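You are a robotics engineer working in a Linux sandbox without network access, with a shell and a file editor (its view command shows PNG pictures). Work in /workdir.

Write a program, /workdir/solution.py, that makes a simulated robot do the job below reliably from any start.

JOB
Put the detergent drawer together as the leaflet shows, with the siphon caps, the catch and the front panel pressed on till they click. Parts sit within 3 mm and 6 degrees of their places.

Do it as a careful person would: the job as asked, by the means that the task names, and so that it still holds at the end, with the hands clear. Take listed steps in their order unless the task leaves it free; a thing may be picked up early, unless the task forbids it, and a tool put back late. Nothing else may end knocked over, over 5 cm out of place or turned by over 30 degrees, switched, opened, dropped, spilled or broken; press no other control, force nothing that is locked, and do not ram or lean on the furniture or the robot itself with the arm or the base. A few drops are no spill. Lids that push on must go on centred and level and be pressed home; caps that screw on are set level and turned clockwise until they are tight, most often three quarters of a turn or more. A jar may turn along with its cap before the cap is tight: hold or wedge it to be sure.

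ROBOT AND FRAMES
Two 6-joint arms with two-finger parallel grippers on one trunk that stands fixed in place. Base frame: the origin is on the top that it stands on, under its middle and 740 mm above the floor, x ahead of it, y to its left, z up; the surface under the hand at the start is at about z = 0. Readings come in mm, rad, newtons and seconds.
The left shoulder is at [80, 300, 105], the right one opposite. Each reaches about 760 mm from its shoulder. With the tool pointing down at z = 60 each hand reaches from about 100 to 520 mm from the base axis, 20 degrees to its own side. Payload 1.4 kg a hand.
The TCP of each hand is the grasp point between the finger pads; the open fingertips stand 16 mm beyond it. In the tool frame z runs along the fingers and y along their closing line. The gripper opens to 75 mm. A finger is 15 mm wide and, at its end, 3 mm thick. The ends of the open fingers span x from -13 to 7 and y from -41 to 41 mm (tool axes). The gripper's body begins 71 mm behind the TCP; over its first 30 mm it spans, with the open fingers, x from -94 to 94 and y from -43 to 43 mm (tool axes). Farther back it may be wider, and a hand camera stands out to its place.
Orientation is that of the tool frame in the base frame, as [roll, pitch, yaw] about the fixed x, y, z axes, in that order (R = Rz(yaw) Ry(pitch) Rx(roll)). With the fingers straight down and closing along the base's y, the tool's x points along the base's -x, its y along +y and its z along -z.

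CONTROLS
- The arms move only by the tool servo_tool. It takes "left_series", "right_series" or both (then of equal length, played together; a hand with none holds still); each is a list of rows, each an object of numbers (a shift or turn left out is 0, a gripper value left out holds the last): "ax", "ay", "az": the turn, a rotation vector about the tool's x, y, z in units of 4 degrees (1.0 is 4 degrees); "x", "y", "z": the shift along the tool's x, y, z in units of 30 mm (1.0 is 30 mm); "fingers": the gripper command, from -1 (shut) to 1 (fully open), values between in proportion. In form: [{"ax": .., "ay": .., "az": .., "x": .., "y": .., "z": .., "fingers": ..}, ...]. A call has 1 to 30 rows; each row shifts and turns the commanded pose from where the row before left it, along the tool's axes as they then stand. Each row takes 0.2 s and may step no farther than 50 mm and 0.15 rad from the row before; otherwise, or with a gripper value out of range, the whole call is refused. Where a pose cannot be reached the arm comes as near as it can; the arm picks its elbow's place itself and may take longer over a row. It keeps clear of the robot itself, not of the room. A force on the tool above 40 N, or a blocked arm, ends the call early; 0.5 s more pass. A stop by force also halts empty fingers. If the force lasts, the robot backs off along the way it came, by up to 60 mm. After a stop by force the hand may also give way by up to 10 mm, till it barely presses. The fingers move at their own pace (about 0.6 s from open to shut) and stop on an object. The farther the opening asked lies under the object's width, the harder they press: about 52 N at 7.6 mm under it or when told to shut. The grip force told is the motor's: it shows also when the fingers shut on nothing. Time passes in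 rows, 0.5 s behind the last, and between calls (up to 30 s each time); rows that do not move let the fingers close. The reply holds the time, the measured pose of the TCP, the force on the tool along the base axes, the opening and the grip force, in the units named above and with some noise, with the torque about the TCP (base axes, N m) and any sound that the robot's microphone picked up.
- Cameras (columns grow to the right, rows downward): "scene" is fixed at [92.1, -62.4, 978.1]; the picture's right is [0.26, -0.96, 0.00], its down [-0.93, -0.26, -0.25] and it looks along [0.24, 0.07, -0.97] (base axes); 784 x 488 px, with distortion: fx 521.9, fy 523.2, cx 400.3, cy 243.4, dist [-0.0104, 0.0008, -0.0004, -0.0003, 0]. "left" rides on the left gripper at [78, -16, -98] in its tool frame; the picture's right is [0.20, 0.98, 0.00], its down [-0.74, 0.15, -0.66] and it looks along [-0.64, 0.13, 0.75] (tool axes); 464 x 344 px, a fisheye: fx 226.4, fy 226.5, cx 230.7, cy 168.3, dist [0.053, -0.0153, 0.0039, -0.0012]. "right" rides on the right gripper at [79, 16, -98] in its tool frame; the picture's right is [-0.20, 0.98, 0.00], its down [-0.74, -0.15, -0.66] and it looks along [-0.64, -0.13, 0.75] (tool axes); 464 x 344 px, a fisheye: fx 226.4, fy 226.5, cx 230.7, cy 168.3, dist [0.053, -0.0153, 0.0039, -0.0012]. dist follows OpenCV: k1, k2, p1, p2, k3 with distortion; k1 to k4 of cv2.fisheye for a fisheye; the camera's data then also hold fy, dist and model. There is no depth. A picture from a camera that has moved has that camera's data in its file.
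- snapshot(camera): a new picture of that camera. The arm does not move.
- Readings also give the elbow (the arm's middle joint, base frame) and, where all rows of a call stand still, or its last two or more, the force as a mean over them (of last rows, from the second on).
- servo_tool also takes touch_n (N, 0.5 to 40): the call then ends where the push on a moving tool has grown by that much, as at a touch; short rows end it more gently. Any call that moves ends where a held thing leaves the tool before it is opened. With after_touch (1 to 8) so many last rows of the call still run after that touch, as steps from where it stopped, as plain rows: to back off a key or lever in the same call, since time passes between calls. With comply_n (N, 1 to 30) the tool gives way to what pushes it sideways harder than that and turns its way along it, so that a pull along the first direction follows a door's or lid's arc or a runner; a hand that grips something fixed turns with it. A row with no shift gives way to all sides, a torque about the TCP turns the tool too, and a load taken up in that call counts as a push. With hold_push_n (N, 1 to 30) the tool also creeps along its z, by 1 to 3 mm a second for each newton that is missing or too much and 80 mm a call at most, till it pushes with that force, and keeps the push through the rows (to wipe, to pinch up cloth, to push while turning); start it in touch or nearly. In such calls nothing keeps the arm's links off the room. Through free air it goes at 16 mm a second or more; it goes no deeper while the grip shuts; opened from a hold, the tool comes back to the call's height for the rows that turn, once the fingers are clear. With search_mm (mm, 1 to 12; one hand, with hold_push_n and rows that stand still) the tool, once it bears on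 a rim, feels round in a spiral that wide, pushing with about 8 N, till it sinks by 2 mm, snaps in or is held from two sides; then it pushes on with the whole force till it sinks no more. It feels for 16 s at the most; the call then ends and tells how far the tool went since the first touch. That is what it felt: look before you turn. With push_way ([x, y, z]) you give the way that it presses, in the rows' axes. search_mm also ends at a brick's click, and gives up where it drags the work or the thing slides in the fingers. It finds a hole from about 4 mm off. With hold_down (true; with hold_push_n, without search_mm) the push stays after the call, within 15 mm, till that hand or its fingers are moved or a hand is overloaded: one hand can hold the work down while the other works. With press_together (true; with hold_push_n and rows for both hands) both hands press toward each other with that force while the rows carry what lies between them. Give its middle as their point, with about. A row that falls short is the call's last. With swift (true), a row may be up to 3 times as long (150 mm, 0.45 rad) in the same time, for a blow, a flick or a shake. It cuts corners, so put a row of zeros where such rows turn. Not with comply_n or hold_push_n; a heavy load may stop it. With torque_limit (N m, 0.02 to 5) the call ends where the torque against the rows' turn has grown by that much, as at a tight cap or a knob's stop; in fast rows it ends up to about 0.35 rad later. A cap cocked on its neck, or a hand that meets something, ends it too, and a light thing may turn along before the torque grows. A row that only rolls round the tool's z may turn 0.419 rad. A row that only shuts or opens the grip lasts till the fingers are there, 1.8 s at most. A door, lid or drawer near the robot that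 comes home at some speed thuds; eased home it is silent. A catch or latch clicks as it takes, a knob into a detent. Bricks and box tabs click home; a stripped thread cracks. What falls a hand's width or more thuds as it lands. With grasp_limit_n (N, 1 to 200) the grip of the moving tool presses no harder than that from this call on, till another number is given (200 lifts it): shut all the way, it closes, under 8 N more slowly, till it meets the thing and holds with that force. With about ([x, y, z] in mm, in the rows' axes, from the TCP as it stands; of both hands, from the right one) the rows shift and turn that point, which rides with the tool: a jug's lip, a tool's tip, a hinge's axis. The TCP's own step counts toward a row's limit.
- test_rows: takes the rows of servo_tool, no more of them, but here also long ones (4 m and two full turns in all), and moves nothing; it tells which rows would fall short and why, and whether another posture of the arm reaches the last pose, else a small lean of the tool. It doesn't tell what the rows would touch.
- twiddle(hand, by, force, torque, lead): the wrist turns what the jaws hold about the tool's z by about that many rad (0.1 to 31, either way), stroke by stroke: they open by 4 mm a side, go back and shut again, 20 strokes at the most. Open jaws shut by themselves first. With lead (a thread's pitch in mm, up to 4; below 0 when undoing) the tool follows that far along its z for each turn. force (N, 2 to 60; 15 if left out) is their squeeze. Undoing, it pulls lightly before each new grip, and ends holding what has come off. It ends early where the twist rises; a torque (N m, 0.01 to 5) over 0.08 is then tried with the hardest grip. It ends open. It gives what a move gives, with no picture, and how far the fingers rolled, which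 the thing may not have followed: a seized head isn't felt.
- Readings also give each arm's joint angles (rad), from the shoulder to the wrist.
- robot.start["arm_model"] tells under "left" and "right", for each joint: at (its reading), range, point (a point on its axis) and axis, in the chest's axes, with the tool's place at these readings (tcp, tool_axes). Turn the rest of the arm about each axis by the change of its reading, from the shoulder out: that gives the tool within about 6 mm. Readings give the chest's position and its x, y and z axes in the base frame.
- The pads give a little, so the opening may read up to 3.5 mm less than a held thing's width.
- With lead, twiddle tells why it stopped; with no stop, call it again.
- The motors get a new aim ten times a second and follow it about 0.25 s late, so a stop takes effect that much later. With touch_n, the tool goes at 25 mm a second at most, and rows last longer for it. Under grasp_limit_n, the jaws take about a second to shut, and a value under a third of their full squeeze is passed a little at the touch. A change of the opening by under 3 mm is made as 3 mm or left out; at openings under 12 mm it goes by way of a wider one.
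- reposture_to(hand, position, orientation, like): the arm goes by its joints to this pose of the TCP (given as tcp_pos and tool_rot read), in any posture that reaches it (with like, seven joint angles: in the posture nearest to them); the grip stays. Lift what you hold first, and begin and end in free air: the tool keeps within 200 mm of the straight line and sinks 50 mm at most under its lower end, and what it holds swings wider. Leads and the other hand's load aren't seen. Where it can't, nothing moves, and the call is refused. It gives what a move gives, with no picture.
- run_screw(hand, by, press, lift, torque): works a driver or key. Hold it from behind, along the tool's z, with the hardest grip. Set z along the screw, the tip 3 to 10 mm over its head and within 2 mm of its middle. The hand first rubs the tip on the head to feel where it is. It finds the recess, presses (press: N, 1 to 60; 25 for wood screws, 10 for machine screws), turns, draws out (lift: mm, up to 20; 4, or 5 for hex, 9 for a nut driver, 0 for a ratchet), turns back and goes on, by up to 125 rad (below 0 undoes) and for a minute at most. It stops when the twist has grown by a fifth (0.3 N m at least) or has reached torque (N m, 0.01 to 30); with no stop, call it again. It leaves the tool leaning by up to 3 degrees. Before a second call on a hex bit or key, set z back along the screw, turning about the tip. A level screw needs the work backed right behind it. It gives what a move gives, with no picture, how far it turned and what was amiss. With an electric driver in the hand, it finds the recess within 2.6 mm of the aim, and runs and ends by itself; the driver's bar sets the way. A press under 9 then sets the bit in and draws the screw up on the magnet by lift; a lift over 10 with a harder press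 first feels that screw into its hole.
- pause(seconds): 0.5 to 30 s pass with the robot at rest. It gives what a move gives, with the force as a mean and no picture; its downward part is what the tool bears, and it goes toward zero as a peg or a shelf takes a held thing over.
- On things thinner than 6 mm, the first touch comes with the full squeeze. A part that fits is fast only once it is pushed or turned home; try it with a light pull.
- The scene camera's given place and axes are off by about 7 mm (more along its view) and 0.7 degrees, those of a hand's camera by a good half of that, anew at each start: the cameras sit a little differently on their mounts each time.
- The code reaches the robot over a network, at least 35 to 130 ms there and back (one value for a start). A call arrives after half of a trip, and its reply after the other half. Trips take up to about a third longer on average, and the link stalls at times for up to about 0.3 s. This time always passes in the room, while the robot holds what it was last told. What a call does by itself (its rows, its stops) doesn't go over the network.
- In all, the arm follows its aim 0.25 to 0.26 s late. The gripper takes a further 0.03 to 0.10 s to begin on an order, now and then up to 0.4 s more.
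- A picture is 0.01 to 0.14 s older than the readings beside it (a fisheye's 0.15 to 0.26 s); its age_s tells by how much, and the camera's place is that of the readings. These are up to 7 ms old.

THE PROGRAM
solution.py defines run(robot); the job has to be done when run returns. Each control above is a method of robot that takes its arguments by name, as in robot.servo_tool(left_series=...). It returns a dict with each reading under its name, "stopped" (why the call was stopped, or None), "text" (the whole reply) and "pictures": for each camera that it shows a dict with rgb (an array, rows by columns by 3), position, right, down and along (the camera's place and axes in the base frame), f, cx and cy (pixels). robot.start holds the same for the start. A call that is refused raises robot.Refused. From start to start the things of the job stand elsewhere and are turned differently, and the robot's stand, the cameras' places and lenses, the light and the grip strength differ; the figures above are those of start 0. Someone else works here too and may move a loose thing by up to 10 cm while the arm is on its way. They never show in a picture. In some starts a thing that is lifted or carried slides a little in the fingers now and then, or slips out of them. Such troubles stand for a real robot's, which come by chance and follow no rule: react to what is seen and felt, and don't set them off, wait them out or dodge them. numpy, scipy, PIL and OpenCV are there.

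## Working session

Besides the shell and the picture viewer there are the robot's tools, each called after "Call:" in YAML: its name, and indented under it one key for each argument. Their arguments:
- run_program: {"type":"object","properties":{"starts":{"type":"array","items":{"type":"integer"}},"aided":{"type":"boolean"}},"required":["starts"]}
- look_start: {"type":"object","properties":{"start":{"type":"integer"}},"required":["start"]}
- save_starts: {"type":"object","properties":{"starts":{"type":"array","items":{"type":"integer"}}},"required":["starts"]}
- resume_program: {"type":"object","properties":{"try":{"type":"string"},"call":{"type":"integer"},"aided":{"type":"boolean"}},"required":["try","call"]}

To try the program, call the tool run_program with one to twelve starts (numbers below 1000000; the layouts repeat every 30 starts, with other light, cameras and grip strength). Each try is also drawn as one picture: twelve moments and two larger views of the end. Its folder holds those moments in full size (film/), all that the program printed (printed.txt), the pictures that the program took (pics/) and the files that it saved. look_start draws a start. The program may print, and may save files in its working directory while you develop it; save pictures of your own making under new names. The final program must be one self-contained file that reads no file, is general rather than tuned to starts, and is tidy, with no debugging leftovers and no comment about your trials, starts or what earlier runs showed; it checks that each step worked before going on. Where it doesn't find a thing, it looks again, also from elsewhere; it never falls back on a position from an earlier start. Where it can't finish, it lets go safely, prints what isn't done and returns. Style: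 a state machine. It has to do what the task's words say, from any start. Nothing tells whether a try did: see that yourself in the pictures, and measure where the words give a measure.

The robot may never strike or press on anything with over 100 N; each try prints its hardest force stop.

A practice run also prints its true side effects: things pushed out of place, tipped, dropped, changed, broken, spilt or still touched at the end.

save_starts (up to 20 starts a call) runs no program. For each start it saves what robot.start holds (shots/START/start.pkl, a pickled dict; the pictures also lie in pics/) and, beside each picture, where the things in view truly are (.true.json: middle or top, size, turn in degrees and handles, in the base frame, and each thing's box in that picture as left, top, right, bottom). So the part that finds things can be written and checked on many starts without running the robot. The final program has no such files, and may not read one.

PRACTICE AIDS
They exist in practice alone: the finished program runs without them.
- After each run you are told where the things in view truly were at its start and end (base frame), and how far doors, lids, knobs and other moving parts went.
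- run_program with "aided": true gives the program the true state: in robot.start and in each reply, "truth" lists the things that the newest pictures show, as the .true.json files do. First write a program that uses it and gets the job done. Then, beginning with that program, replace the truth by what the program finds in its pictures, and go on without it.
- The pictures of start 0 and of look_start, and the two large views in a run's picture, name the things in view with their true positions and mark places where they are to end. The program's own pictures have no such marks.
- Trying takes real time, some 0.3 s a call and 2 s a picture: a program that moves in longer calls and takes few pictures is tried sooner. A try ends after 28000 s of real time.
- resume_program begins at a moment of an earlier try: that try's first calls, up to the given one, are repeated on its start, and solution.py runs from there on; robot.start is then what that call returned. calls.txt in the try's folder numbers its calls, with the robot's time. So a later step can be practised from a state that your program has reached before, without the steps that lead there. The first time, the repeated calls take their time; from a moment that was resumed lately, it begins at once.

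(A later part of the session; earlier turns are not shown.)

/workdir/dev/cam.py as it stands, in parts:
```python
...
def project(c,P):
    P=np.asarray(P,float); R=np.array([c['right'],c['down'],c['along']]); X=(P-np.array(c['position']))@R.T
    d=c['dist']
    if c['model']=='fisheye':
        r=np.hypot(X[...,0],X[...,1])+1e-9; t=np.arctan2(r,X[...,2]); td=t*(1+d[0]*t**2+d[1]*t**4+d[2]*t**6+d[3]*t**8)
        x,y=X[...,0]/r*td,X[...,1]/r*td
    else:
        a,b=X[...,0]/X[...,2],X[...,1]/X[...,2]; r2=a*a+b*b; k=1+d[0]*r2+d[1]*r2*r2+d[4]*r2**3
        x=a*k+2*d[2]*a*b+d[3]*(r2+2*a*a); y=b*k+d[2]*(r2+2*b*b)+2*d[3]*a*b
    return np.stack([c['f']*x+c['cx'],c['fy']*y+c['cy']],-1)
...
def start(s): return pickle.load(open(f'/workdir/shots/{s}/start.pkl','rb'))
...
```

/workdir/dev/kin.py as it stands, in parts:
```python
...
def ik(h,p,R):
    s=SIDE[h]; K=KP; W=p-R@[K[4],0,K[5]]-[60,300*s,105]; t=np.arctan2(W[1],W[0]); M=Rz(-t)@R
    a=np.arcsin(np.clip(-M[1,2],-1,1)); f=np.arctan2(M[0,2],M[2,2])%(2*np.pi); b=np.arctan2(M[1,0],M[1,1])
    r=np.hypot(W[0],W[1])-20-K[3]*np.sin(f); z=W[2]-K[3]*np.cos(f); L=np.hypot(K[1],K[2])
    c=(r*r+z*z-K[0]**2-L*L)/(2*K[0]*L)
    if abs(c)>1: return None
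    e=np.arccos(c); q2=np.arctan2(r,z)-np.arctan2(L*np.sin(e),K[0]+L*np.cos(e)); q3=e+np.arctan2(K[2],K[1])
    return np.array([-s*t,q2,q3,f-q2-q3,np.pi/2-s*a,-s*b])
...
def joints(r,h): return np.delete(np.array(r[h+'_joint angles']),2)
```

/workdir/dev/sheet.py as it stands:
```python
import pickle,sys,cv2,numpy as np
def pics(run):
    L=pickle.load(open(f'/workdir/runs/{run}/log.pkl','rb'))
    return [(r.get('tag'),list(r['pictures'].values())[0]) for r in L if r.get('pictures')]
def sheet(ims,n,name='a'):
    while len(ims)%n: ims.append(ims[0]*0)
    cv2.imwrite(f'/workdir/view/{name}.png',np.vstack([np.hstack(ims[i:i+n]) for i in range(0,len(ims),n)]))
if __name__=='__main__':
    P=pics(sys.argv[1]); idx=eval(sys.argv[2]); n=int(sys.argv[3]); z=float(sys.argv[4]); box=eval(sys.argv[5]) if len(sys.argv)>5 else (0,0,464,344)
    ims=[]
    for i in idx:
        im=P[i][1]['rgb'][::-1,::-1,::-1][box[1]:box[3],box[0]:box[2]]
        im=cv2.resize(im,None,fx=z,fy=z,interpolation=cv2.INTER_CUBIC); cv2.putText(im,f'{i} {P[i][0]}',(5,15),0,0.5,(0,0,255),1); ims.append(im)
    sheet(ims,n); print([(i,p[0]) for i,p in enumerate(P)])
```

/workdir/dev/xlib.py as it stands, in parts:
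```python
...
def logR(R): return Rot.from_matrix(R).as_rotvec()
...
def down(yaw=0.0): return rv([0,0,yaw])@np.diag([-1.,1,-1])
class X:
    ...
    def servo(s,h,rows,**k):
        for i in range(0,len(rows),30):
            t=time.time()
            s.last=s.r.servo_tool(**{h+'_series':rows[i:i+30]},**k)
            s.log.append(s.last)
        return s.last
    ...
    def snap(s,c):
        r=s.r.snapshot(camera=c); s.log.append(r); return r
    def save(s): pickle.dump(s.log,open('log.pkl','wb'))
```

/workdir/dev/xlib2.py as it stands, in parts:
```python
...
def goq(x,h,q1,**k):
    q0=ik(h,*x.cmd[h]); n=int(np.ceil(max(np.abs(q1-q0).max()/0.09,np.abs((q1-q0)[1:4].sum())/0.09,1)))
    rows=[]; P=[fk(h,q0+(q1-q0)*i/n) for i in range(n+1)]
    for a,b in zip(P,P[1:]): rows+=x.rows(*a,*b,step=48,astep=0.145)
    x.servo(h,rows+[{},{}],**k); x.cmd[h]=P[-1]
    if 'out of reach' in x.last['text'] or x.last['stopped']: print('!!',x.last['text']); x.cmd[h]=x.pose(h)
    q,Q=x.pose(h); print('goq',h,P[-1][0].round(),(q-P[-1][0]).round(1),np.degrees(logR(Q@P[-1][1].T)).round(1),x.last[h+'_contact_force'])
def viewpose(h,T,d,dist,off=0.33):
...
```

View /workdir/view/a.png

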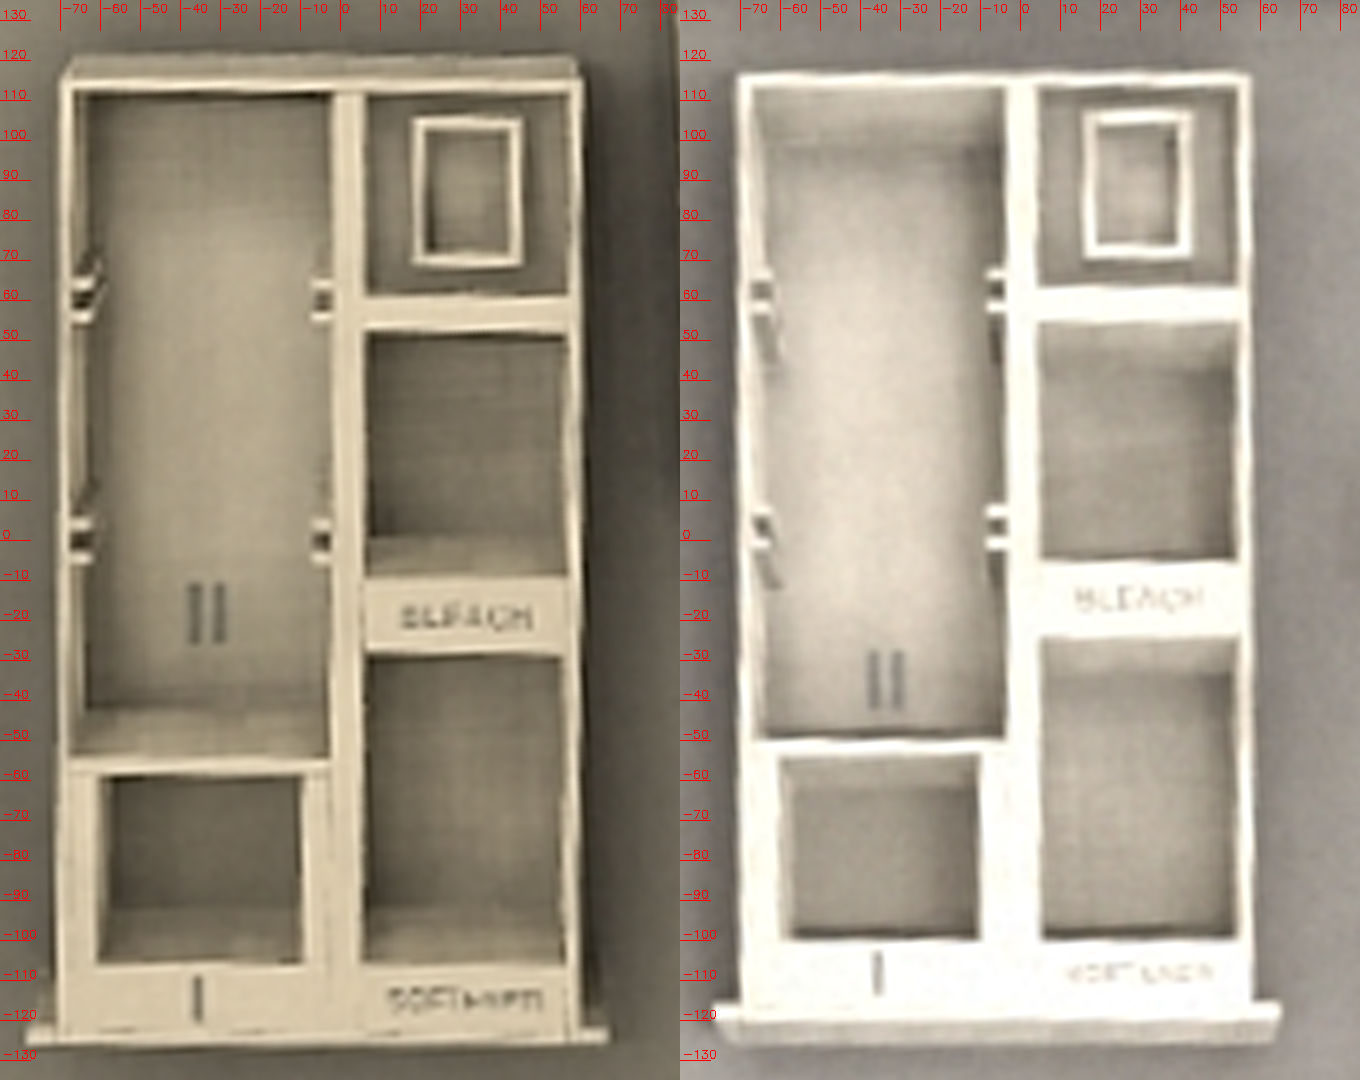

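```bash
mkdir -p /workdir/src; cd /workdir/src; cat > a_geom.py <<'E'
import itertools

import cv2
import numpy as np
from scipy.spatial import ConvexHull
from scipy.spatial.transform import Rotation

# ---------------------------------------------------------------- geometry

EX, EY, EZ = np.eye(3)
DEG = np.pi / 180


def unit(v):
    v = np.asarray(v, float)
    return v / (np.linalg.norm(v, axis=-1, keepdims=True) + 1e-12)


def turn(vector):
    """Rotation matrix of a rotation vector."""
    return cv2.Rodrigues(np.asarray(vector, float))[0]


def turn_of(matrix):
    """Rotation vector of a rotation matrix."""
    return Rotation.from_matrix(matrix).as_rotvec()


def pose(R=None, p=(0, 0, 0)):
    T = np.eye(4)
    if R is not None:
        T[:3, :3] = R
    T[:3, 3] = p
    return T


def inv(T):
    return pose(T[:3, :3].T, -T[:3, :3].T @ T[:3, 3])


def apply(T, points):
    return np.asarray(points) @ T[:3, :3].T + T[:3, 3]


def nudge(v):
    """Pose of a six-vector: shift in mm, then turn in rad."""
    return pose(turn(v[3:]), v[:3])


def offset(T):
    """Six-vector of a pose."""
    return np.r_[T[:3, 3], turn_of(T[:3, :3])]


def shifted(T, shift):
    return pose(T[:3, :3], T[:3, 3] + shift)


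def skew(v):
    return np.array([[0, -v[2], v[1]], [v[2], 0, -v[0]], [-v[1], v[0], 0]])


def adjoint(T):
    """Carries six-vectors from a pose's own axes to the frame that it is given in."""
    R = T[:3, :3]
    return np.block([[R, skew(T[:3, 3]) @ R], [np.zeros((3, 3)), R]])


def spread(mm, degrees):
    """Covariance of a six-vector."""
    return np.diag(np.r_[np.ones(3) * mm, np.ones(3) * degrees * DEG] ** 2)


class Solid:
    """Convex hull of points, with its face planes and its edges."""

    def __init__(self, points):
        points = np.asarray(points, float)
        hull = ConvexHull(points)
        self.corners = points[hull.vertices]
        self.planes = np.unique(hull.equations.round(5), axis=0)
        self.edges = []
        for i, neighbours in enumerate(hull.neighbors):
            for k, j in enumerate(neighbours):
                first, second = hull.equations[i, :3], hull.equations[j, :3]
                if i < j and first @ second < 0.9999:
                    a, b = points[np.delete(hull.simplices[i], k)]
                    self.edges.append((a, b, first, second))

    def distance(self, points):
        """Signed distance to the surface; a little too small off the corners."""
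        return (points @ self.planes[:, :3].T + self.planes[:, 3]).max(-1)

    def hides(self, eye, points):
        """Whether the solid lies between the eye and each point."""
        height = self.planes[:, :3] @ eye + self.planes[:, 3]
        rate = (points - eye) @ self.planes[:, :3].T
        t = -height / np.where(np.abs(rate) < 1e-9, 1e-9, rate)
        enter = np.where(rate < 0, t, 0).max(1)
        leave = np.where(rate >= 0, t, 1).min(1)
        return np.maximum(enter, 0) < np.minimum(leave, 1)


def box(x0, x1, y0, y1, z0, z1):
    return Solid(list(itertools.product((x0, x1), (y0, y1), (z0, z1))))


def drum(z0, r0, z1, r1):
    angles = np.arange(24) * np.pi / 12
    return Solid([(r * np.cos(a), r * np.sin(a), z) for z, r in ((z0, r0), (z1, r1)) for a in angles])


class Shape:
    """Union of solids, with sample points along its creases and rounded sides."""

    def __init__(self, solids, step=2.5):
        self.solids = solids
        self.corners = np.vstack([s.corners for s in solids])
        self.low, self.high = self.corners.min(0), self.corners.max(0)
        self.middle = (self.low + self.high) / 2
        self.radius = np.linalg.norm(self.high - self.low) / 2
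        rows = []
        for solid in solids:
            for a, b, first, second in solid.edges:
                count = max(1, round(np.linalg.norm(b - a) / step))
                rows += [(a + (b - a) * (i + 0.5) / count, unit(b - a), first, second) for i in range(count)]
        point, along, first, second = np.array(rows).transpose(1, 0, 2)
        apart = unit(first - second)
        outward = unit(first + second)
        bare = np.all([self.distance(point + 0.1 * v) > 0.01 for v in (outward, apart, -apart)], axis=0)
        self.point, self.along, self.first, self.second = point[bare], along[bare], first[bare], second[bare]
        self.sharp = (self.first * self.second).sum(1) < 0.8

    def distance(self, points):
        return np.min([s.distance(points) for s in self.solids], axis=0)

    def hides(self, eye, points):
        return np.any([s.hides(eye, points) for s in self.solids], axis=0)
E
cat > ../dev/trk.py <<'E'
exec(open('/workdir/src/a_geom.py').read())
import pickle,time
class View:
    def __init__(s,pic):
        s.rgb=pic['rgb']; s.T=pose(np.array([pic['right'],pic['down'],pic['along']]).T,pic['position'])
        u,_,vt=np.linalg.svd(s.T[:3,:3]); s.T[:3,:3]=u@vt
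        s.f=np.array([pic['f'],pic['fy']]); s.c=np.array([pic['cx'],pic['cy']]); s.dist=pic['dist']; s.fish=pic['model']=='fisheye'
        s.im=cv2.GaussianBlur(s.rgb.astype(np.float32),(0,0),0.6)
        s.usable=np.ones(s.rgb.shape[:2],np.uint8)
    def project(s,X):
        r=np.hypot(X[...,0],X[...,1])+1e-9; d=s.dist
        if s.fish:
            t=np.arctan2(r,X[...,2]); t2=np.minimum(t*t,2.2); k=t*(1+t2*(d[0]+t2*(d[1]+t2*(d[2]+t2*d[3]))))/r
        else:
            z=np.maximum(X[...,2],1); t2=np.minimum((r/z)**2,2); k=(1+t2*(d[0]+t2*d[1]))/z
        return X[...,:2]*k[...,None]*s.f+s.c
    def sample(s,im,uv,interp=cv2.INTER_LINEAR):
        uv=uv.astype(np.float32); sh=uv.shape[:-1]; uv=uv.reshape(sh[0],-1,2)
        o=cv2.remap(im,uv,None,interp,borderMode=cv2.BORDER_CONSTANT); return o.reshape(sh+im.shape[2:])
def visible(view,shape,T):
    eye=inv(T)[:3,3]; ray=unit(eye-shape.point); a=(shape.first*ray).sum(1); b=(shape.second*ray).sum(1)
    outline=(a>0)!=(b>0); ok=outline|(shape.sharp&(a>0)&(b>0))
    i=np.flatnonzero(ok); out=unit(shape.first[i]+shape.second[i])
    i=i[~shape.hides(eye,shape.point[i]+0.3*out+0.3*ray[i])]
    return i,a[i],b[i]
def edges(view,shape,T,reach,up):
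    i,a,b=visible(view,shape,T); P=shape.point[i]; uv=view.project(apply(T,P)); t=view.project(apply(T,P+shape.along[i]))-uv
    L=np.linalg.norm(t,axis=1); t=unit(t); n=np.c_[-t[:,1],t[:,0]]
    f,g=shape.first[i],shape.second[i]
    # lit = the face that should be the brighter one
    lit_first=np.where((a>0)&(b>0),f@up>g@up,a>0); F=np.where(lit_first[:,None],f,g); G=np.where(lit_first[:,None],g,f)
    inward=unit(F*(F*G).sum(1)[:,None]-G); sd=((view.project(apply(T,P+inward*0.5))-uv)*n).sum(1); n=n*np.sign(sd)[:,None]
    top=F@up>0.7
    ok=(view.sample(view.usable,uv[:,None],cv2.INTER_NEAREST)[:,0]>0)&(L>0.3)
    i,P,uv,t,n,top=i[ok],P[ok],uv[ok],t[ok],n[ok],top[ok]
    s=np.arange(-reach-1,reach+1.01,0.5); pts=uv[:,None,None]+s[None,:,None,None]*n[:,None,None]+np.array([-1.2,0,1.2])[None,None,:,None]*t[:,None,None]
    pr=view.sample(view.im,pts).mean(2).mean(-1); g=pr[:,2:]-pr[:,:-2]; g=np.where(top[:,None],g,np.abs(g)); s=s[1:-1]
    peak=(g[:,1:-1]>=g[:,:-2])&(g[:,1:-1]>g[:,2:])&(g[:,1:-1]>2.0)
    den=g[:,:-2]-2*g[:,1:-1]+g[:,2:]; sub=s[1:-1]+0.25*(g[:,:-2]-g[:,2:])/np.minimum(den,-1e-6)
    return i,P,uv,n,sub,np.where(peak,g[:,1:-1],0),top
def jac(view,T,P,n):
    X=apply(T,P); uv=view.project(X); D=np.stack([((view.project(X+0.1*T[:3,k])-uv)*n).sum(1)*10 for k in range(3)],1)
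    return uv,np.c_[D,np.cross(P,D)]
def fit(view,shape,T,up=EZ,reaches=(10,6,3,2),prior=None):
    T0=T.copy(); W=np.linalg.inv(prior if prior is not None else spread(30,8))
    for reach in reaches:
        i,P,uv0,n,sub,st,top=edges(view,shape,T,reach,up); wt=np.minimum(st/12,1)
        for sg in (reach*0.6,reach*0.4,reach*0.3,reach*0.25):
            uv,J=jac(view,T,P,n); r=sub-((uv-uv0)*n).sum(1)[:,None]; k=wt*np.exp(-0.5*(r/sg)**2)
            j=k.argmax(1); ar=np.arange(len(j)); w=k[ar,j]*np.where(top,1,0.4); r=r[ar,j]
            H=(J.T*w)@J/sg**2; d=np.linalg.solve(H+W,(J.T*w)@r/sg**2-W@offset(inv(T0)@T)); T=T@nudge(d)
    return T,dict(score=k[ar,j][top].mean(),P=P,n=n,uv=uv+n*r[:,None],w=w,r=r,i=i,J=J,H=H,top=top)
def draw(view,shape,T,z=3,res=None):
    im=cv2.resize(view.rgb[:,:,::-1],None,fx=z,fy=z,interpolation=cv2.INTER_CUBIC); i,a,b=visible(view,shape,T)
    for u in view.project(apply(T,shape.point[i])): cv2.circle(im,tuple(int(v) for v in((u+.5)*z-.5)*16),12,(0,0,255),-1,cv2.LINE_AA,4)
    return im[::-1,::-1].copy() if view.fish else im
def search(view,shape,T,mm,deg,up=EZ,n=400,seed=0):
    "coarse random search on the signed edge response of the top edges"
    rng=np.random.default_rng(seed); lum=np.log(view.im.mean(-1)+10)
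    i,P,uv,nn,sub,st,top=edges(view,shape,T,1,up); P,nn=P[top][::2],nn[top][::2]; C=apply(T,P).mean(0); X=apply(T,P)
    def score(V,sig):
        g=cv2.GaussianBlur(lum,(0,0),sig); G=np.dstack([cv2.Sobel(g,-1,1,0),cv2.Sobel(g,-1,0,1)])*sig/8
        R=Rotation.from_rotvec(V[:,3:]).as_matrix(); Y=np.einsum('kij,nj->kni',R,X)+V[:,None,:3]
        return np.tanh((view.sample(G,view.project(Y))*nn).sum(-1)/0.06).mean(1)
    s=np.r_[[mm]*3,[deg*DEG]*3]; V=rng.normal(size=(n*8,6))*s
    for k,sig in enumerate((3,3,2.5,2,2,1.5,1.5,1.2)):
        sc=score(V,sig); E=V[np.argsort(-sc)[:n//12]]; best=E[0]; s=s*0.62
        V=np.vstack([E,E[rng.integers(len(E),size=n)]+rng.normal(size=(n,6))*s*rng.uniform(.2,1,(n,1))])
    return nudge(best)@T
def drawer(p={}):
    d=dict(xo=65,xi=62,yb=120,ybi=117,pw=72,pf=-120,pb=-117,c0=3.5,c1=10.5,s0=-100.5,s1=-23,b0=-4,b1=57.5,k0=66,so0=23,so1=50.5,si0=26,si1=47.5,to0=73,to1=110.5,ti0=76,ti1=107.5,sh=46,
      q0=-55.5,q1=-4,q2=-53,q3=-50,g0=5,g1=65,gw=2.75,gt=3,gl=5,gh=46,fl=3); d.update(p); g=type('o',(),d)
    S=[box(-g.pw,g.pw,g.pf,g.pb,0,46),box(-g.xo,g.xo,g.pb,g.s0,0,46),box(-g.xo,-g.xi,g.s0,g.yb,0,46),box(g.xi,g.xo,g.s0,g.yb,0,46),box(-g.xi,g.xi,g.ybi,g.yb,0,46),box(-g.xi,g.xi,g.s0,g.ybi,0,g.fl),
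       box(g.c0,g.c1,g.s0,g.ybi,0,46),box(g.c1,g.xi,g.s1,g.b0,0,46),box(g.c1,g.xi,g.b1,g.k0,0,46),box(-g.xi,g.c0,g.q2,g.q3,0,46),box(-g.xi,g.q0,g.s0,g.q2,0,46),box(g.q1,g.c0,g.s0,g.q2,0,46),
       box(g.so0,g.si0,g.to0,g.to1,0,g.sh),box(g.si1,g.so1,g.to0,g.to1,0,g.sh),box(g.si0,g.si1,g.to0,g.ti0,0,g.sh),box(g.si0,g.si1,g.ti1,g.to1,0,g.sh)]
    for y in(g.g0,g.g1):
        for s in(-1,1):
            for x0,x1 in((-g.xi,-g.xi+g.gl),(g.c0-g.gl,g.c0)): S.append(box(x0,x1,y+s*g.gw,y+s*(g.gw+g.gt),0,g.gh))
    sh=Shape(S); sh.par=d; return sh
def darkmask(v):
    m=(v.im.mean(-1)<0.45*np.median(v.im.mean(-1))+22).astype(np.uint8); n,l=cv2.connectedComponents(m)
    m=np.isin(l,[k for k in np.unique(l[-3]) if k]).astype(np.uint8); v.usable=1-cv2.dilate(m,np.ones((7,7),np.uint8))
E
cat > ../dev/t2.py <<'E'
from trk import *
from sheet import pics,sheet
P=pics('005_start17'); D=drawer(); W=pose(turn(EZ*-115*DEG),[227,69,0]); ims=[]; out=[]
for k in range(23,36):
    v=View(P[k][1]); t=time.time(); T0=inv(v.T)@W; T=search(v,D,T0,5,3); t1=time.time(); T,r=fit(v,D,T,reaches=(5,3,2,2))
    E=inv(v.T)@W@inv(T); print(k,round(r['score'],2),len(r['P']),E[:3,3].round(1),(v.T[:3,:3]@turn_of(E[:3,:3])/DEG).round(1),np.sqrt((r['w']*r['r']**2).sum()/r['w'].sum()).round(2),round(t1-t,2),round(time.time()-t1,2))
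    ims.append(draw(v,D,T,1.7)[120:]); out.append((k,T))
sheet([ims[i] for i in(0,1,5,7,9,11)],2); pickle.dump(out,open('t2.pkl','wb'))
E
cd ../dev; python3 t2.py
```

```text
23 0.62 1160 [ 0.5 16.9 10.6] [ 0.3 -3.9  2.8] 0.29 0.5 0.05
24 0.74 1142 [ 8.   1.9 12.7] [-1.1 -4.8  2.4] 0.3 0.4 0.05
25 0.73 1203 [ 7.1 -6.7 15.9] [ 0.1 -5.4  2.6] 0.27 0.39 0.05
26 0.74 1245 [ 9.2 -0.  14.4] [-0.  -4.8  0.9] 0.3 0.38 0.05
27 0.71 1192 [ 9.4 -4.5 10.5] [-0.3 -5.   1.2] 0.3 0.37 0.05
28 0.74 1130 [-15.3  -1.9  -0.8] [-1.7 -2.5  4.2] 0.28 0.46 0.05
29 0.75 854 [-13.   -9.3  -3.6] [ 0.1 -1.4  3.8] 0.29 0.24 0.04
30 0.76 1124 [-16.   -3.8   0.8] [-1.4 -2.6  4.3] 0.27 0.34 0.04
31 0.71 1125 [-12.7  -9.3  -5.1] [-0.4 -0.7  3.8] 0.32 0.3 0.04
32 0.76 1186 [-14.   -5.2  -3.7] [ 0.2 -0.9  4.5] 0.29 0.37 0.05
33 0.78 1254 [-15.8  -5.5   2.6] [-1.5 -2.5  3.9] 0.29 0.37 0.05
34 0.63 934 [-10.7 -12.9  -7. ] [-2.  -0.9  3.5] 0.32 0.32 0.04
35 0.52 635 [ -5.3 -11.4 -11.5] [-3.7  0.3  1.2] 0.36 0.22 0.04
```

View /workdir/view/a.png

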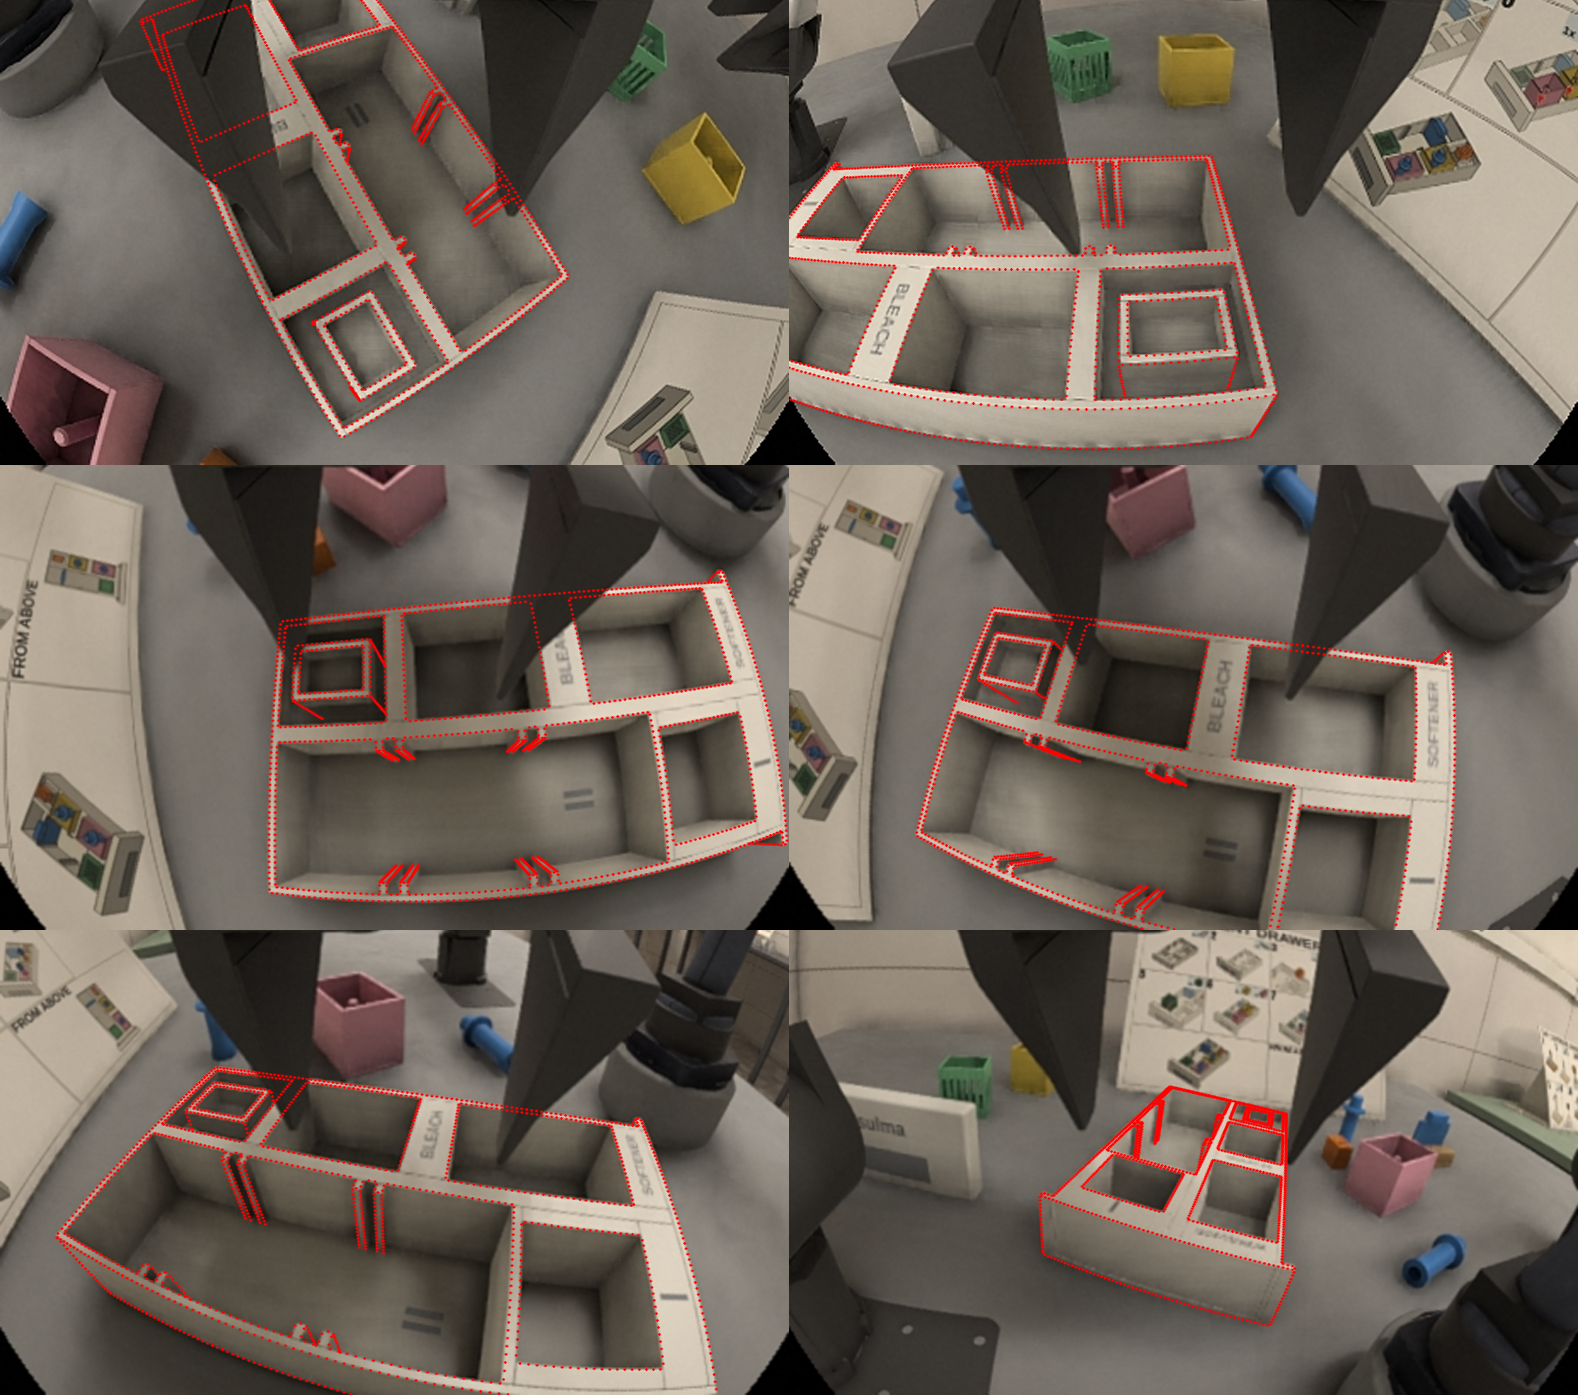

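```bash
cd /workdir/dev; cat >> trk.py <<'E'
def bundle(make,par,axes,obs,fixed=(),iters=5,up=EZ,fitter=None,sym=()):
    "obs: list of [view,T]; axes: name-> axis index"
    par={k:v+1e-3*(j+1) for j,(k,v) in enumerate(par.items())}; names=[k for k in par if k not in fixed]
    for it in range(iters):
        S=make(par); H=np.eye(len(names)+1)*0.05; b=np.zeros(len(names)+1); tot=0; n=0
        for o in obs:
            o[1],r=(fitter or fit)(o[0],S,o[1],up=up,reaches=(2.5,2)); P=r['P']; J=r['J']; w=r['w']; A=np.zeros((len(P),len(names)+1))
            for j,k in enumerate(names):
                S2=make({**par,k:par[k]+1e-4}) if it==0 and False else None
                for ax in np.atleast_1d(axes[k]):
                    m=(np.abs(np.abs(P[:,ax])-abs(par[k]))<1e-5); A[m,j]+=J[m,ax]*np.sign(P[m,ax])*np.sign(par[k])
            A[:,-1]=-1.0*r['top']
            Hp=np.linalg.inv((J.T*w)@J+1e-6*np.eye(6)); C=(A.T*w)@J
            H+=(A.T*w)@A-C@Hp@C.T; b+=(A.T*w)@r['r']-C@Hp@((J.T*w)@r['r']); tot+=(w*r['r']**2).sum(); n+=w.sum()
        d=np.linalg.solve(H,b)
        for j,k in enumerate(names): par[k]+=d[j]
    sd=np.sqrt(np.diag(np.linalg.inv(H)))*0.3
    print('rms',np.sqrt(tot/n).round(3),'bloom px',d[-1].round(2),' '.join(f'{k}={par[k]:.2f}({sd[j]:.2f})' for j,k in enumerate(names)))
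    return par
E
cat > t3.py <<'E'
from trk import *
from sheet import pics,sheet
P=pics('005_start17'); obs=[[View(P[k][1]),T] for k,T in pickle.load(open('t2.pkl','rb'))]
X=dict(xo=65,xi=62,pw=72,c0=3.5,c1=10.5,so0=23,so1=50.5,si0=26,si1=47.5,q0=-55.5,q1=-4,r0=-57,r1=-1.5)
Y=dict(yb=120,ybi=117,pf=-120,pb=-117,s0=-100.5,s1=-23,b0=-4,b1=57.5,k0=66,to0=73,to1=110.5,ti0=76,ti1=107.5,q2=-53,q3=-50,ga=-0.75,gb=2.25,gc=7.75,gd=10.75,ha=59.25,hb=62.25,hc=67.75,hd=70.75)
Z=dict(sh=45.5,gh=45.8,H=46,z0=0.5)
def make(d):
    g=type('o',(),d); H=g.H; z=g.z0
    S=[box(-g.pw,g.pw,g.pf,g.pb,z,H),box(-g.xo,g.xo,g.pb,g.s0,z,H),box(-g.xo,-g.xi,g.s0,g.yb,z,H),box(g.xi,g.xo,g.s0,g.yb,z,H),box(-g.xi,g.xi,g.ybi,g.yb,z,H),box(-g.xi,g.xi,g.s0,g.ybi,1,3),
       box(g.c0,g.c1,g.s0,g.ybi,1,H),box(g.c1,g.xi,g.s1,g.b0,1,H),box(g.c1,g.xi,g.b1,g.k0,1,H),box(-g.xi,g.c0,g.q2,g.q3,1,H),box(-g.xi,g.q0,g.s0,g.q2,1,H),box(g.q1,g.c0,g.s0,g.q2,1,H),
       box(g.so0,g.si0,g.to0,g.to1,1,g.sh),box(g.si1,g.so1,g.to0,g.to1,1,g.sh),box(g.si0,g.si1,g.to0,g.ti0,1,g.sh),box(g.si0,g.si1,g.ti1,g.to1,1,g.sh)]
    for a,b in((g.ga,g.gb),(g.gc,g.gd),(g.ha,g.hb),(g.hc,g.hd)):
        for x0,x1 in((-g.xi,g.r0),(g.r1,g.c0)): S.append(box(x0,x1,a,b,1,g.gh))
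    return Shape(S)
ax={**{k:0 for k in X},**{k:1 for k in Y},**{k:2 for k in Z}}
p=bundle(make,{**X,**Y,**Z},ax,obs,fixed=('yb','pf','H'),iters=7)
E
python3 t3.py
```

```text
rms 0.314 bloom px 0.26 xo=64.92(0.01) xi=62.39(0.02) pw=71.98(0.05) c0=3.39(0.02) c1=10.59(0.01) so0=23.13(0.03) so1=49.84(0.03) si0=25.56(0.03) si1=47.34(0.03) q0=-55.49(0.03) q1=-3.60(0.02) r0=-57.54(0.02) r1=-1.70(0.02) ybi=117.53(0.03) pb=-116.63(0.05) s0=-100.53(0.02) s1=-22.51(0.03) b0=-4.25(0.03) b1=57.59(0.03) k0=65.90(0.03) to0=73.81(0.04) to1=110.54(0.04) ti0=76.37(0.04) ti1=108.02(0.04) q2=-52.62(0.02) q3=-49.37(0.02) ga=-0.29(0.03) gb=2.30(0.03) gc=7.94(0.03) gd=10.44(0.04) ha=59.83(0.04) hb=62.53(0.04) hc=68.16(0.04) hd=70.67(0.04) sh=46.07(0.02) gh=45.96(0.03) z0=1.36(0.06)
```

```bash
cd /workdir; cat > dev/x4.py <<'E'
def run(robot):
    x=X(robot); T={t['name']:t for i,t in enumerate(robot.start['truth'])}
    home=np.array([0,-0.2,1.3,1.2,1.57,0])
    goq(x,'left',home); goq(x,'right',home)
    def mv(h,p,R): goq(x,h,ik(h,np.array(p,float),R))
    mv('left',[330,480,150],down(0.6)); mv('right',[330,-480,150],down(-0.6))
    for f in (1,0.4,-0.2,-0.7,-1):
        x.last=robot.servo_tool(left_series=[{'fingers':f},{},{}],right_series=[{'fingers':f},{},{}]); x.log.append(x.last)
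        print(f,x.last['left_gripper_width'],x.last['right_gripper_width'],x.last['left_finger_force'],x.last['time_s'])
        for h in('left','right'): r=x.snap(h); r['tag']=('own',h,x.last[h+'_gripper_width'])
    x.last=robot.servo_tool(left_series=[{'fingers':1},{},{}],right_series=[{'fingers':1},{},{}]); x.log.append(x.last)
    goq(x,'left',home); goq(x,'right',home)
    # the left camera looks at the right gripper
    mv('right',[300,-110,150],down(0.67))
    b=viewpose('left',[320,-90,200],[0.2,-1,-0.05],270,0.3); mv('left',b[1],b[2])
    for yaw in (-1.2,-0.6,0.15,0.9,1.75,2.5):
        R=down(yaw); W=np.array([330,-100,150]); mv('right',W+R[:,0]*44.5,R)
        r=x.snap('left'); r['tag']=('other',yaw); r['state']=x.last
    r=x.snap('scene'); r['tag']=('scene',); r['state']=x.last
    goq(x,'right',home)
    # small steps over the drawer
    h='left'; mv(h,[330,60,110],down(-0.8))
    def step(d,n=1,tag=None):
        R=x.cmd[h][1]; p=x.cmd[h][0]+d; x.servo(h,x.rows(*x.cmd[h],p,R,n=n)+[{}]); x.cmd[h]=(p,R)
        q,Q=x.pose(h); print('step',d,(q-p).round(1),np.degrees(logR(Q@R.T)).round(1),(1000*(joints(x.last,h)-ik(h,p,R))).round(),x.last[h+'_contact_force'])
        if tag: r=x.snap(h); r['tag']=tag; r['state']=x.last
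    for ax in range(3):
        for s in [3]*5+[-3]*7+[3]*2: step(np.eye(3)[ax]*s,tag=('step',ax,s))
    for i in range(3):
        x.last=robot.pause(seconds=1.0); print(x.pose(h)[0])
    x.save()
E
cat dev/xlib.py dev/kin.py dev/xlib2.py dev/x4.py > solution.py
```

```text
(no output)
```

Call:
run_program:
  starts: [27]
  aided: true

```text
start 27: the program ran to its end; ended at 109 s after 126 calls; force stops 0; side effects: none; picture: runs/007_start27/film.png
truly, at the start (base frame, mm): detergent drawer middle [360.0, 0.0, 23.0], turned -90.0 degrees; softener cup middle [182.0, -138.0, 28.0], turned -100.0 degrees; bleach cup middle [463.0, 207.0, 28.0], turned 106.0 degrees; tablet basket middle [564.0, 325.0, 28.0], turned -90.0 degrees; liquid gate middle [398.0, -310.0, 37.0], turned -90.0 degrees; siphon cap middle [276.0, -193.0, 34.0], turned -100.0 degrees; siphon cap middle [360.0, -235.0, 14.0], turned -174.0 degrees; release catch middle [371.0, -125.0, 10.0], turned -90.0 degrees; drawer front panel middle [286.0, 171.0, 15.0], turned -14.0 degrees; detergent drawer leaflet middle [617.0, -96.0, 133.0], turned -93.0 degrees
truly, at the end (base frame, mm): detergent drawer middle [360.0, 0.0, 23.0], turned -90.0 degrees; softener cup middle [182.0, -138.0, 28.0], turned -100.0 degrees; bleach cup middle [463.0, 207.0, 28.0], turned 106.0 degrees; tablet basket middle [564.0, 325.0, 28.0], turned -90.0 degrees; liquid gate middle [398.0, -310.0, 37.0], turned -90.0 degrees; siphon cap middle [276.0, -193.0, 34.0], turned -100.0 degrees; siphon cap middle [360.0, -235.0, 14.0], turned -174.0 degrees; release catch middle [371.0, -125.0, 10.0], turned -90.0 degrees; drawer front panel middle [286.0, 171.0, 15.0], turned -14.0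 degrees; detergent drawer leaflet middle [617.0, -96.0, 133.0], turned -93.0 degrees
p [0. 3. 0.] [-3.2 -3.8 -5.8] [0.8 1.3 0.3] [11. 23. -9. 10. -5. 13.] [5.1, -6.2, 1.4]
step [0. 3. 0.] [-2.2 -3.9 -5.5] [0.6 1.2 0.1] [  9.  27. -15.  13.  -5.  11.] [5.4, -5.6, 2.6]
step [-0. -3. -0.] [-2.4 -1.  -5.5] [0.6 1.2 0.1] [ 4. 18. -2.  8. -5.  6.] [3.2, -3.7, 1.1]
step [-0. -3. -0.] [-3.   1.3 -5.5] [0.7 1.3 0. ] [-1. 10. 11.  6. -5.  0.] [0.1, -0.9, -1.1]
step [-0. -3. -0.] [-2.9  3.1 -5. ] [ 0.6  1.1 -0.1] [-3.  1. 20.  2. -5. -6.] [-3.0, 3.1, -2.9]
step [-0. -3. -0.] [-1.3  3.5 -2.1] [ 0.1  0.6 -0.1] [-6. -8. 20. -3. -5. -9.] [-3.2, 3.5, -3.4]
step [-0. -3. -0.] [0.2 3.3 0.4] [-0.3  0.1 -0.3] [ -9. -15.  20.  -8.  -5. -14.] [-4.8, 5.0, -2.5]
step [-0. -3. -0.] [-0.4  2.7  3.3] [-0.8 -0.3 -0.3] [ -7. -25.  20.  -8.  -5. -12.] [-5.6, 5.9, -3.3]
step [-0. -3. -0.] [0.5 3.1 2.7] [-0.8 -0.3 -0.2] [ -9. -24.  22.  -9.  -5. -12.] [-5.9, 6.6, -3.7]
step [0. 3. 0.] [0.7 0.1 2.8] [-0.8 -0.3 -0.2] [ -3. -15.   7.  -6.  -5.  -6.] [-2.3, 2.2, -0.7]
step [0. 3. 0.] [ 0.9 -2.3  2.8] [-0.8 -0.3 -0.2] [ 0. -5. -7. -1. -5. -1.] [1.6, -2.0, 1.9]
step [0. 0. 3.] [ 0.7 -1.6 -0. ] [-0.7 -0.3 -0. ] [  0.  -6.   6. -10.  -5.  -3.] [-1.4, 1.3, -1.4]
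step [0. 0. 3.] [-1.6  0.  -2. ] [-0.2  0.2 -0.1] [ 2. -8. 16. -9. -5. -1.] [-3.7, 4.4, -3.4]
step [0. 0. 3.] [-1.3  0.5 -1.4] [-0.3  0.2 -0. ] [ 0. -9. 18. -9. -5. -3.] [-5.6, 4.7, -2.9]
step [0. 0. 3.] [-1.9  0.1 -1.6] [-0.2  0.2 -0.1] [  0. -11.  21. -10.  -5.  -3.] [-4.4, 4.2, -3.3]
step [0. 0. 3.] [-1.  -0.3  0.3] [-0.5 -0.  -0.1] [  0. -12.  14.  -9.  -5.  -3.] [-4.1, 3.5, -2.7]
step [-0. -0. -3.] [-0.7 -0.6  3.1] [-0.6 -0.1 -0.1] [  0. -11.  -0.   2.  -5.  -3.] [-1.6, 2.0, -0.9]
step [-0. -0. -3.] [-0.9 -0.4  5.1] [-0.5 -0.  -0.1] [  0.  -9. -10.  12.  -5.  -3.] [2.3, -2.4, 2.8]
step [-0. -0. -3.] [-1.2 -0.4  4.7] [-0.4  0.  -0.1] [  2.  -8. -10.  12.  -5.  -1.] [2.3, -2.0, 2.4]
step [-0. -0. -3.] [-0.4 -0.4  4.9] [-0.4  0.  -0.1] [  0.  -6. -14.  15.  -5.  -3.] [2.5, -1.6, 2.6]
step [-0. -0. -3.] [-1.3 -0.3  3.5] [-0.3  0.2 -0. ] [ 0. -5. -9. 13. -5. -1.] [2.1, -1.3, 1.8]
step [-0. -0. -3.] [-0.4 -0.9  3.9] [-0.4 -0.  -0. ] [  0.  -4. -13.  13.  -5.  -1.] [2.5, -2.2, 2.5]
step [-0. -0. -3.] [-0.8 -0.9  3.7] [-0.3  0.1 -0. ] [  0.  -4. -11.  12.  -5.  -1.] [2.9, -2.7, 3.1]
step [0. 0. 3.] [-0.9 -0.7  0.8] [-0.3  0.2 -0.1] [ 0. -4.  1.  1. -5. -1.] [0.6, 0.0, 1.2]
step [0. 0. 3.] [-1.3 -0.4 -2.1] [-0.2  0.2 -0.1] [ 0. -5. 13. -8. -5. -1.] [-3.0, 2.4, -1.8]
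[328.8  59.6 108. ]
[328.8  59.5 108.1]
[328.9  59.5 108.2]
```

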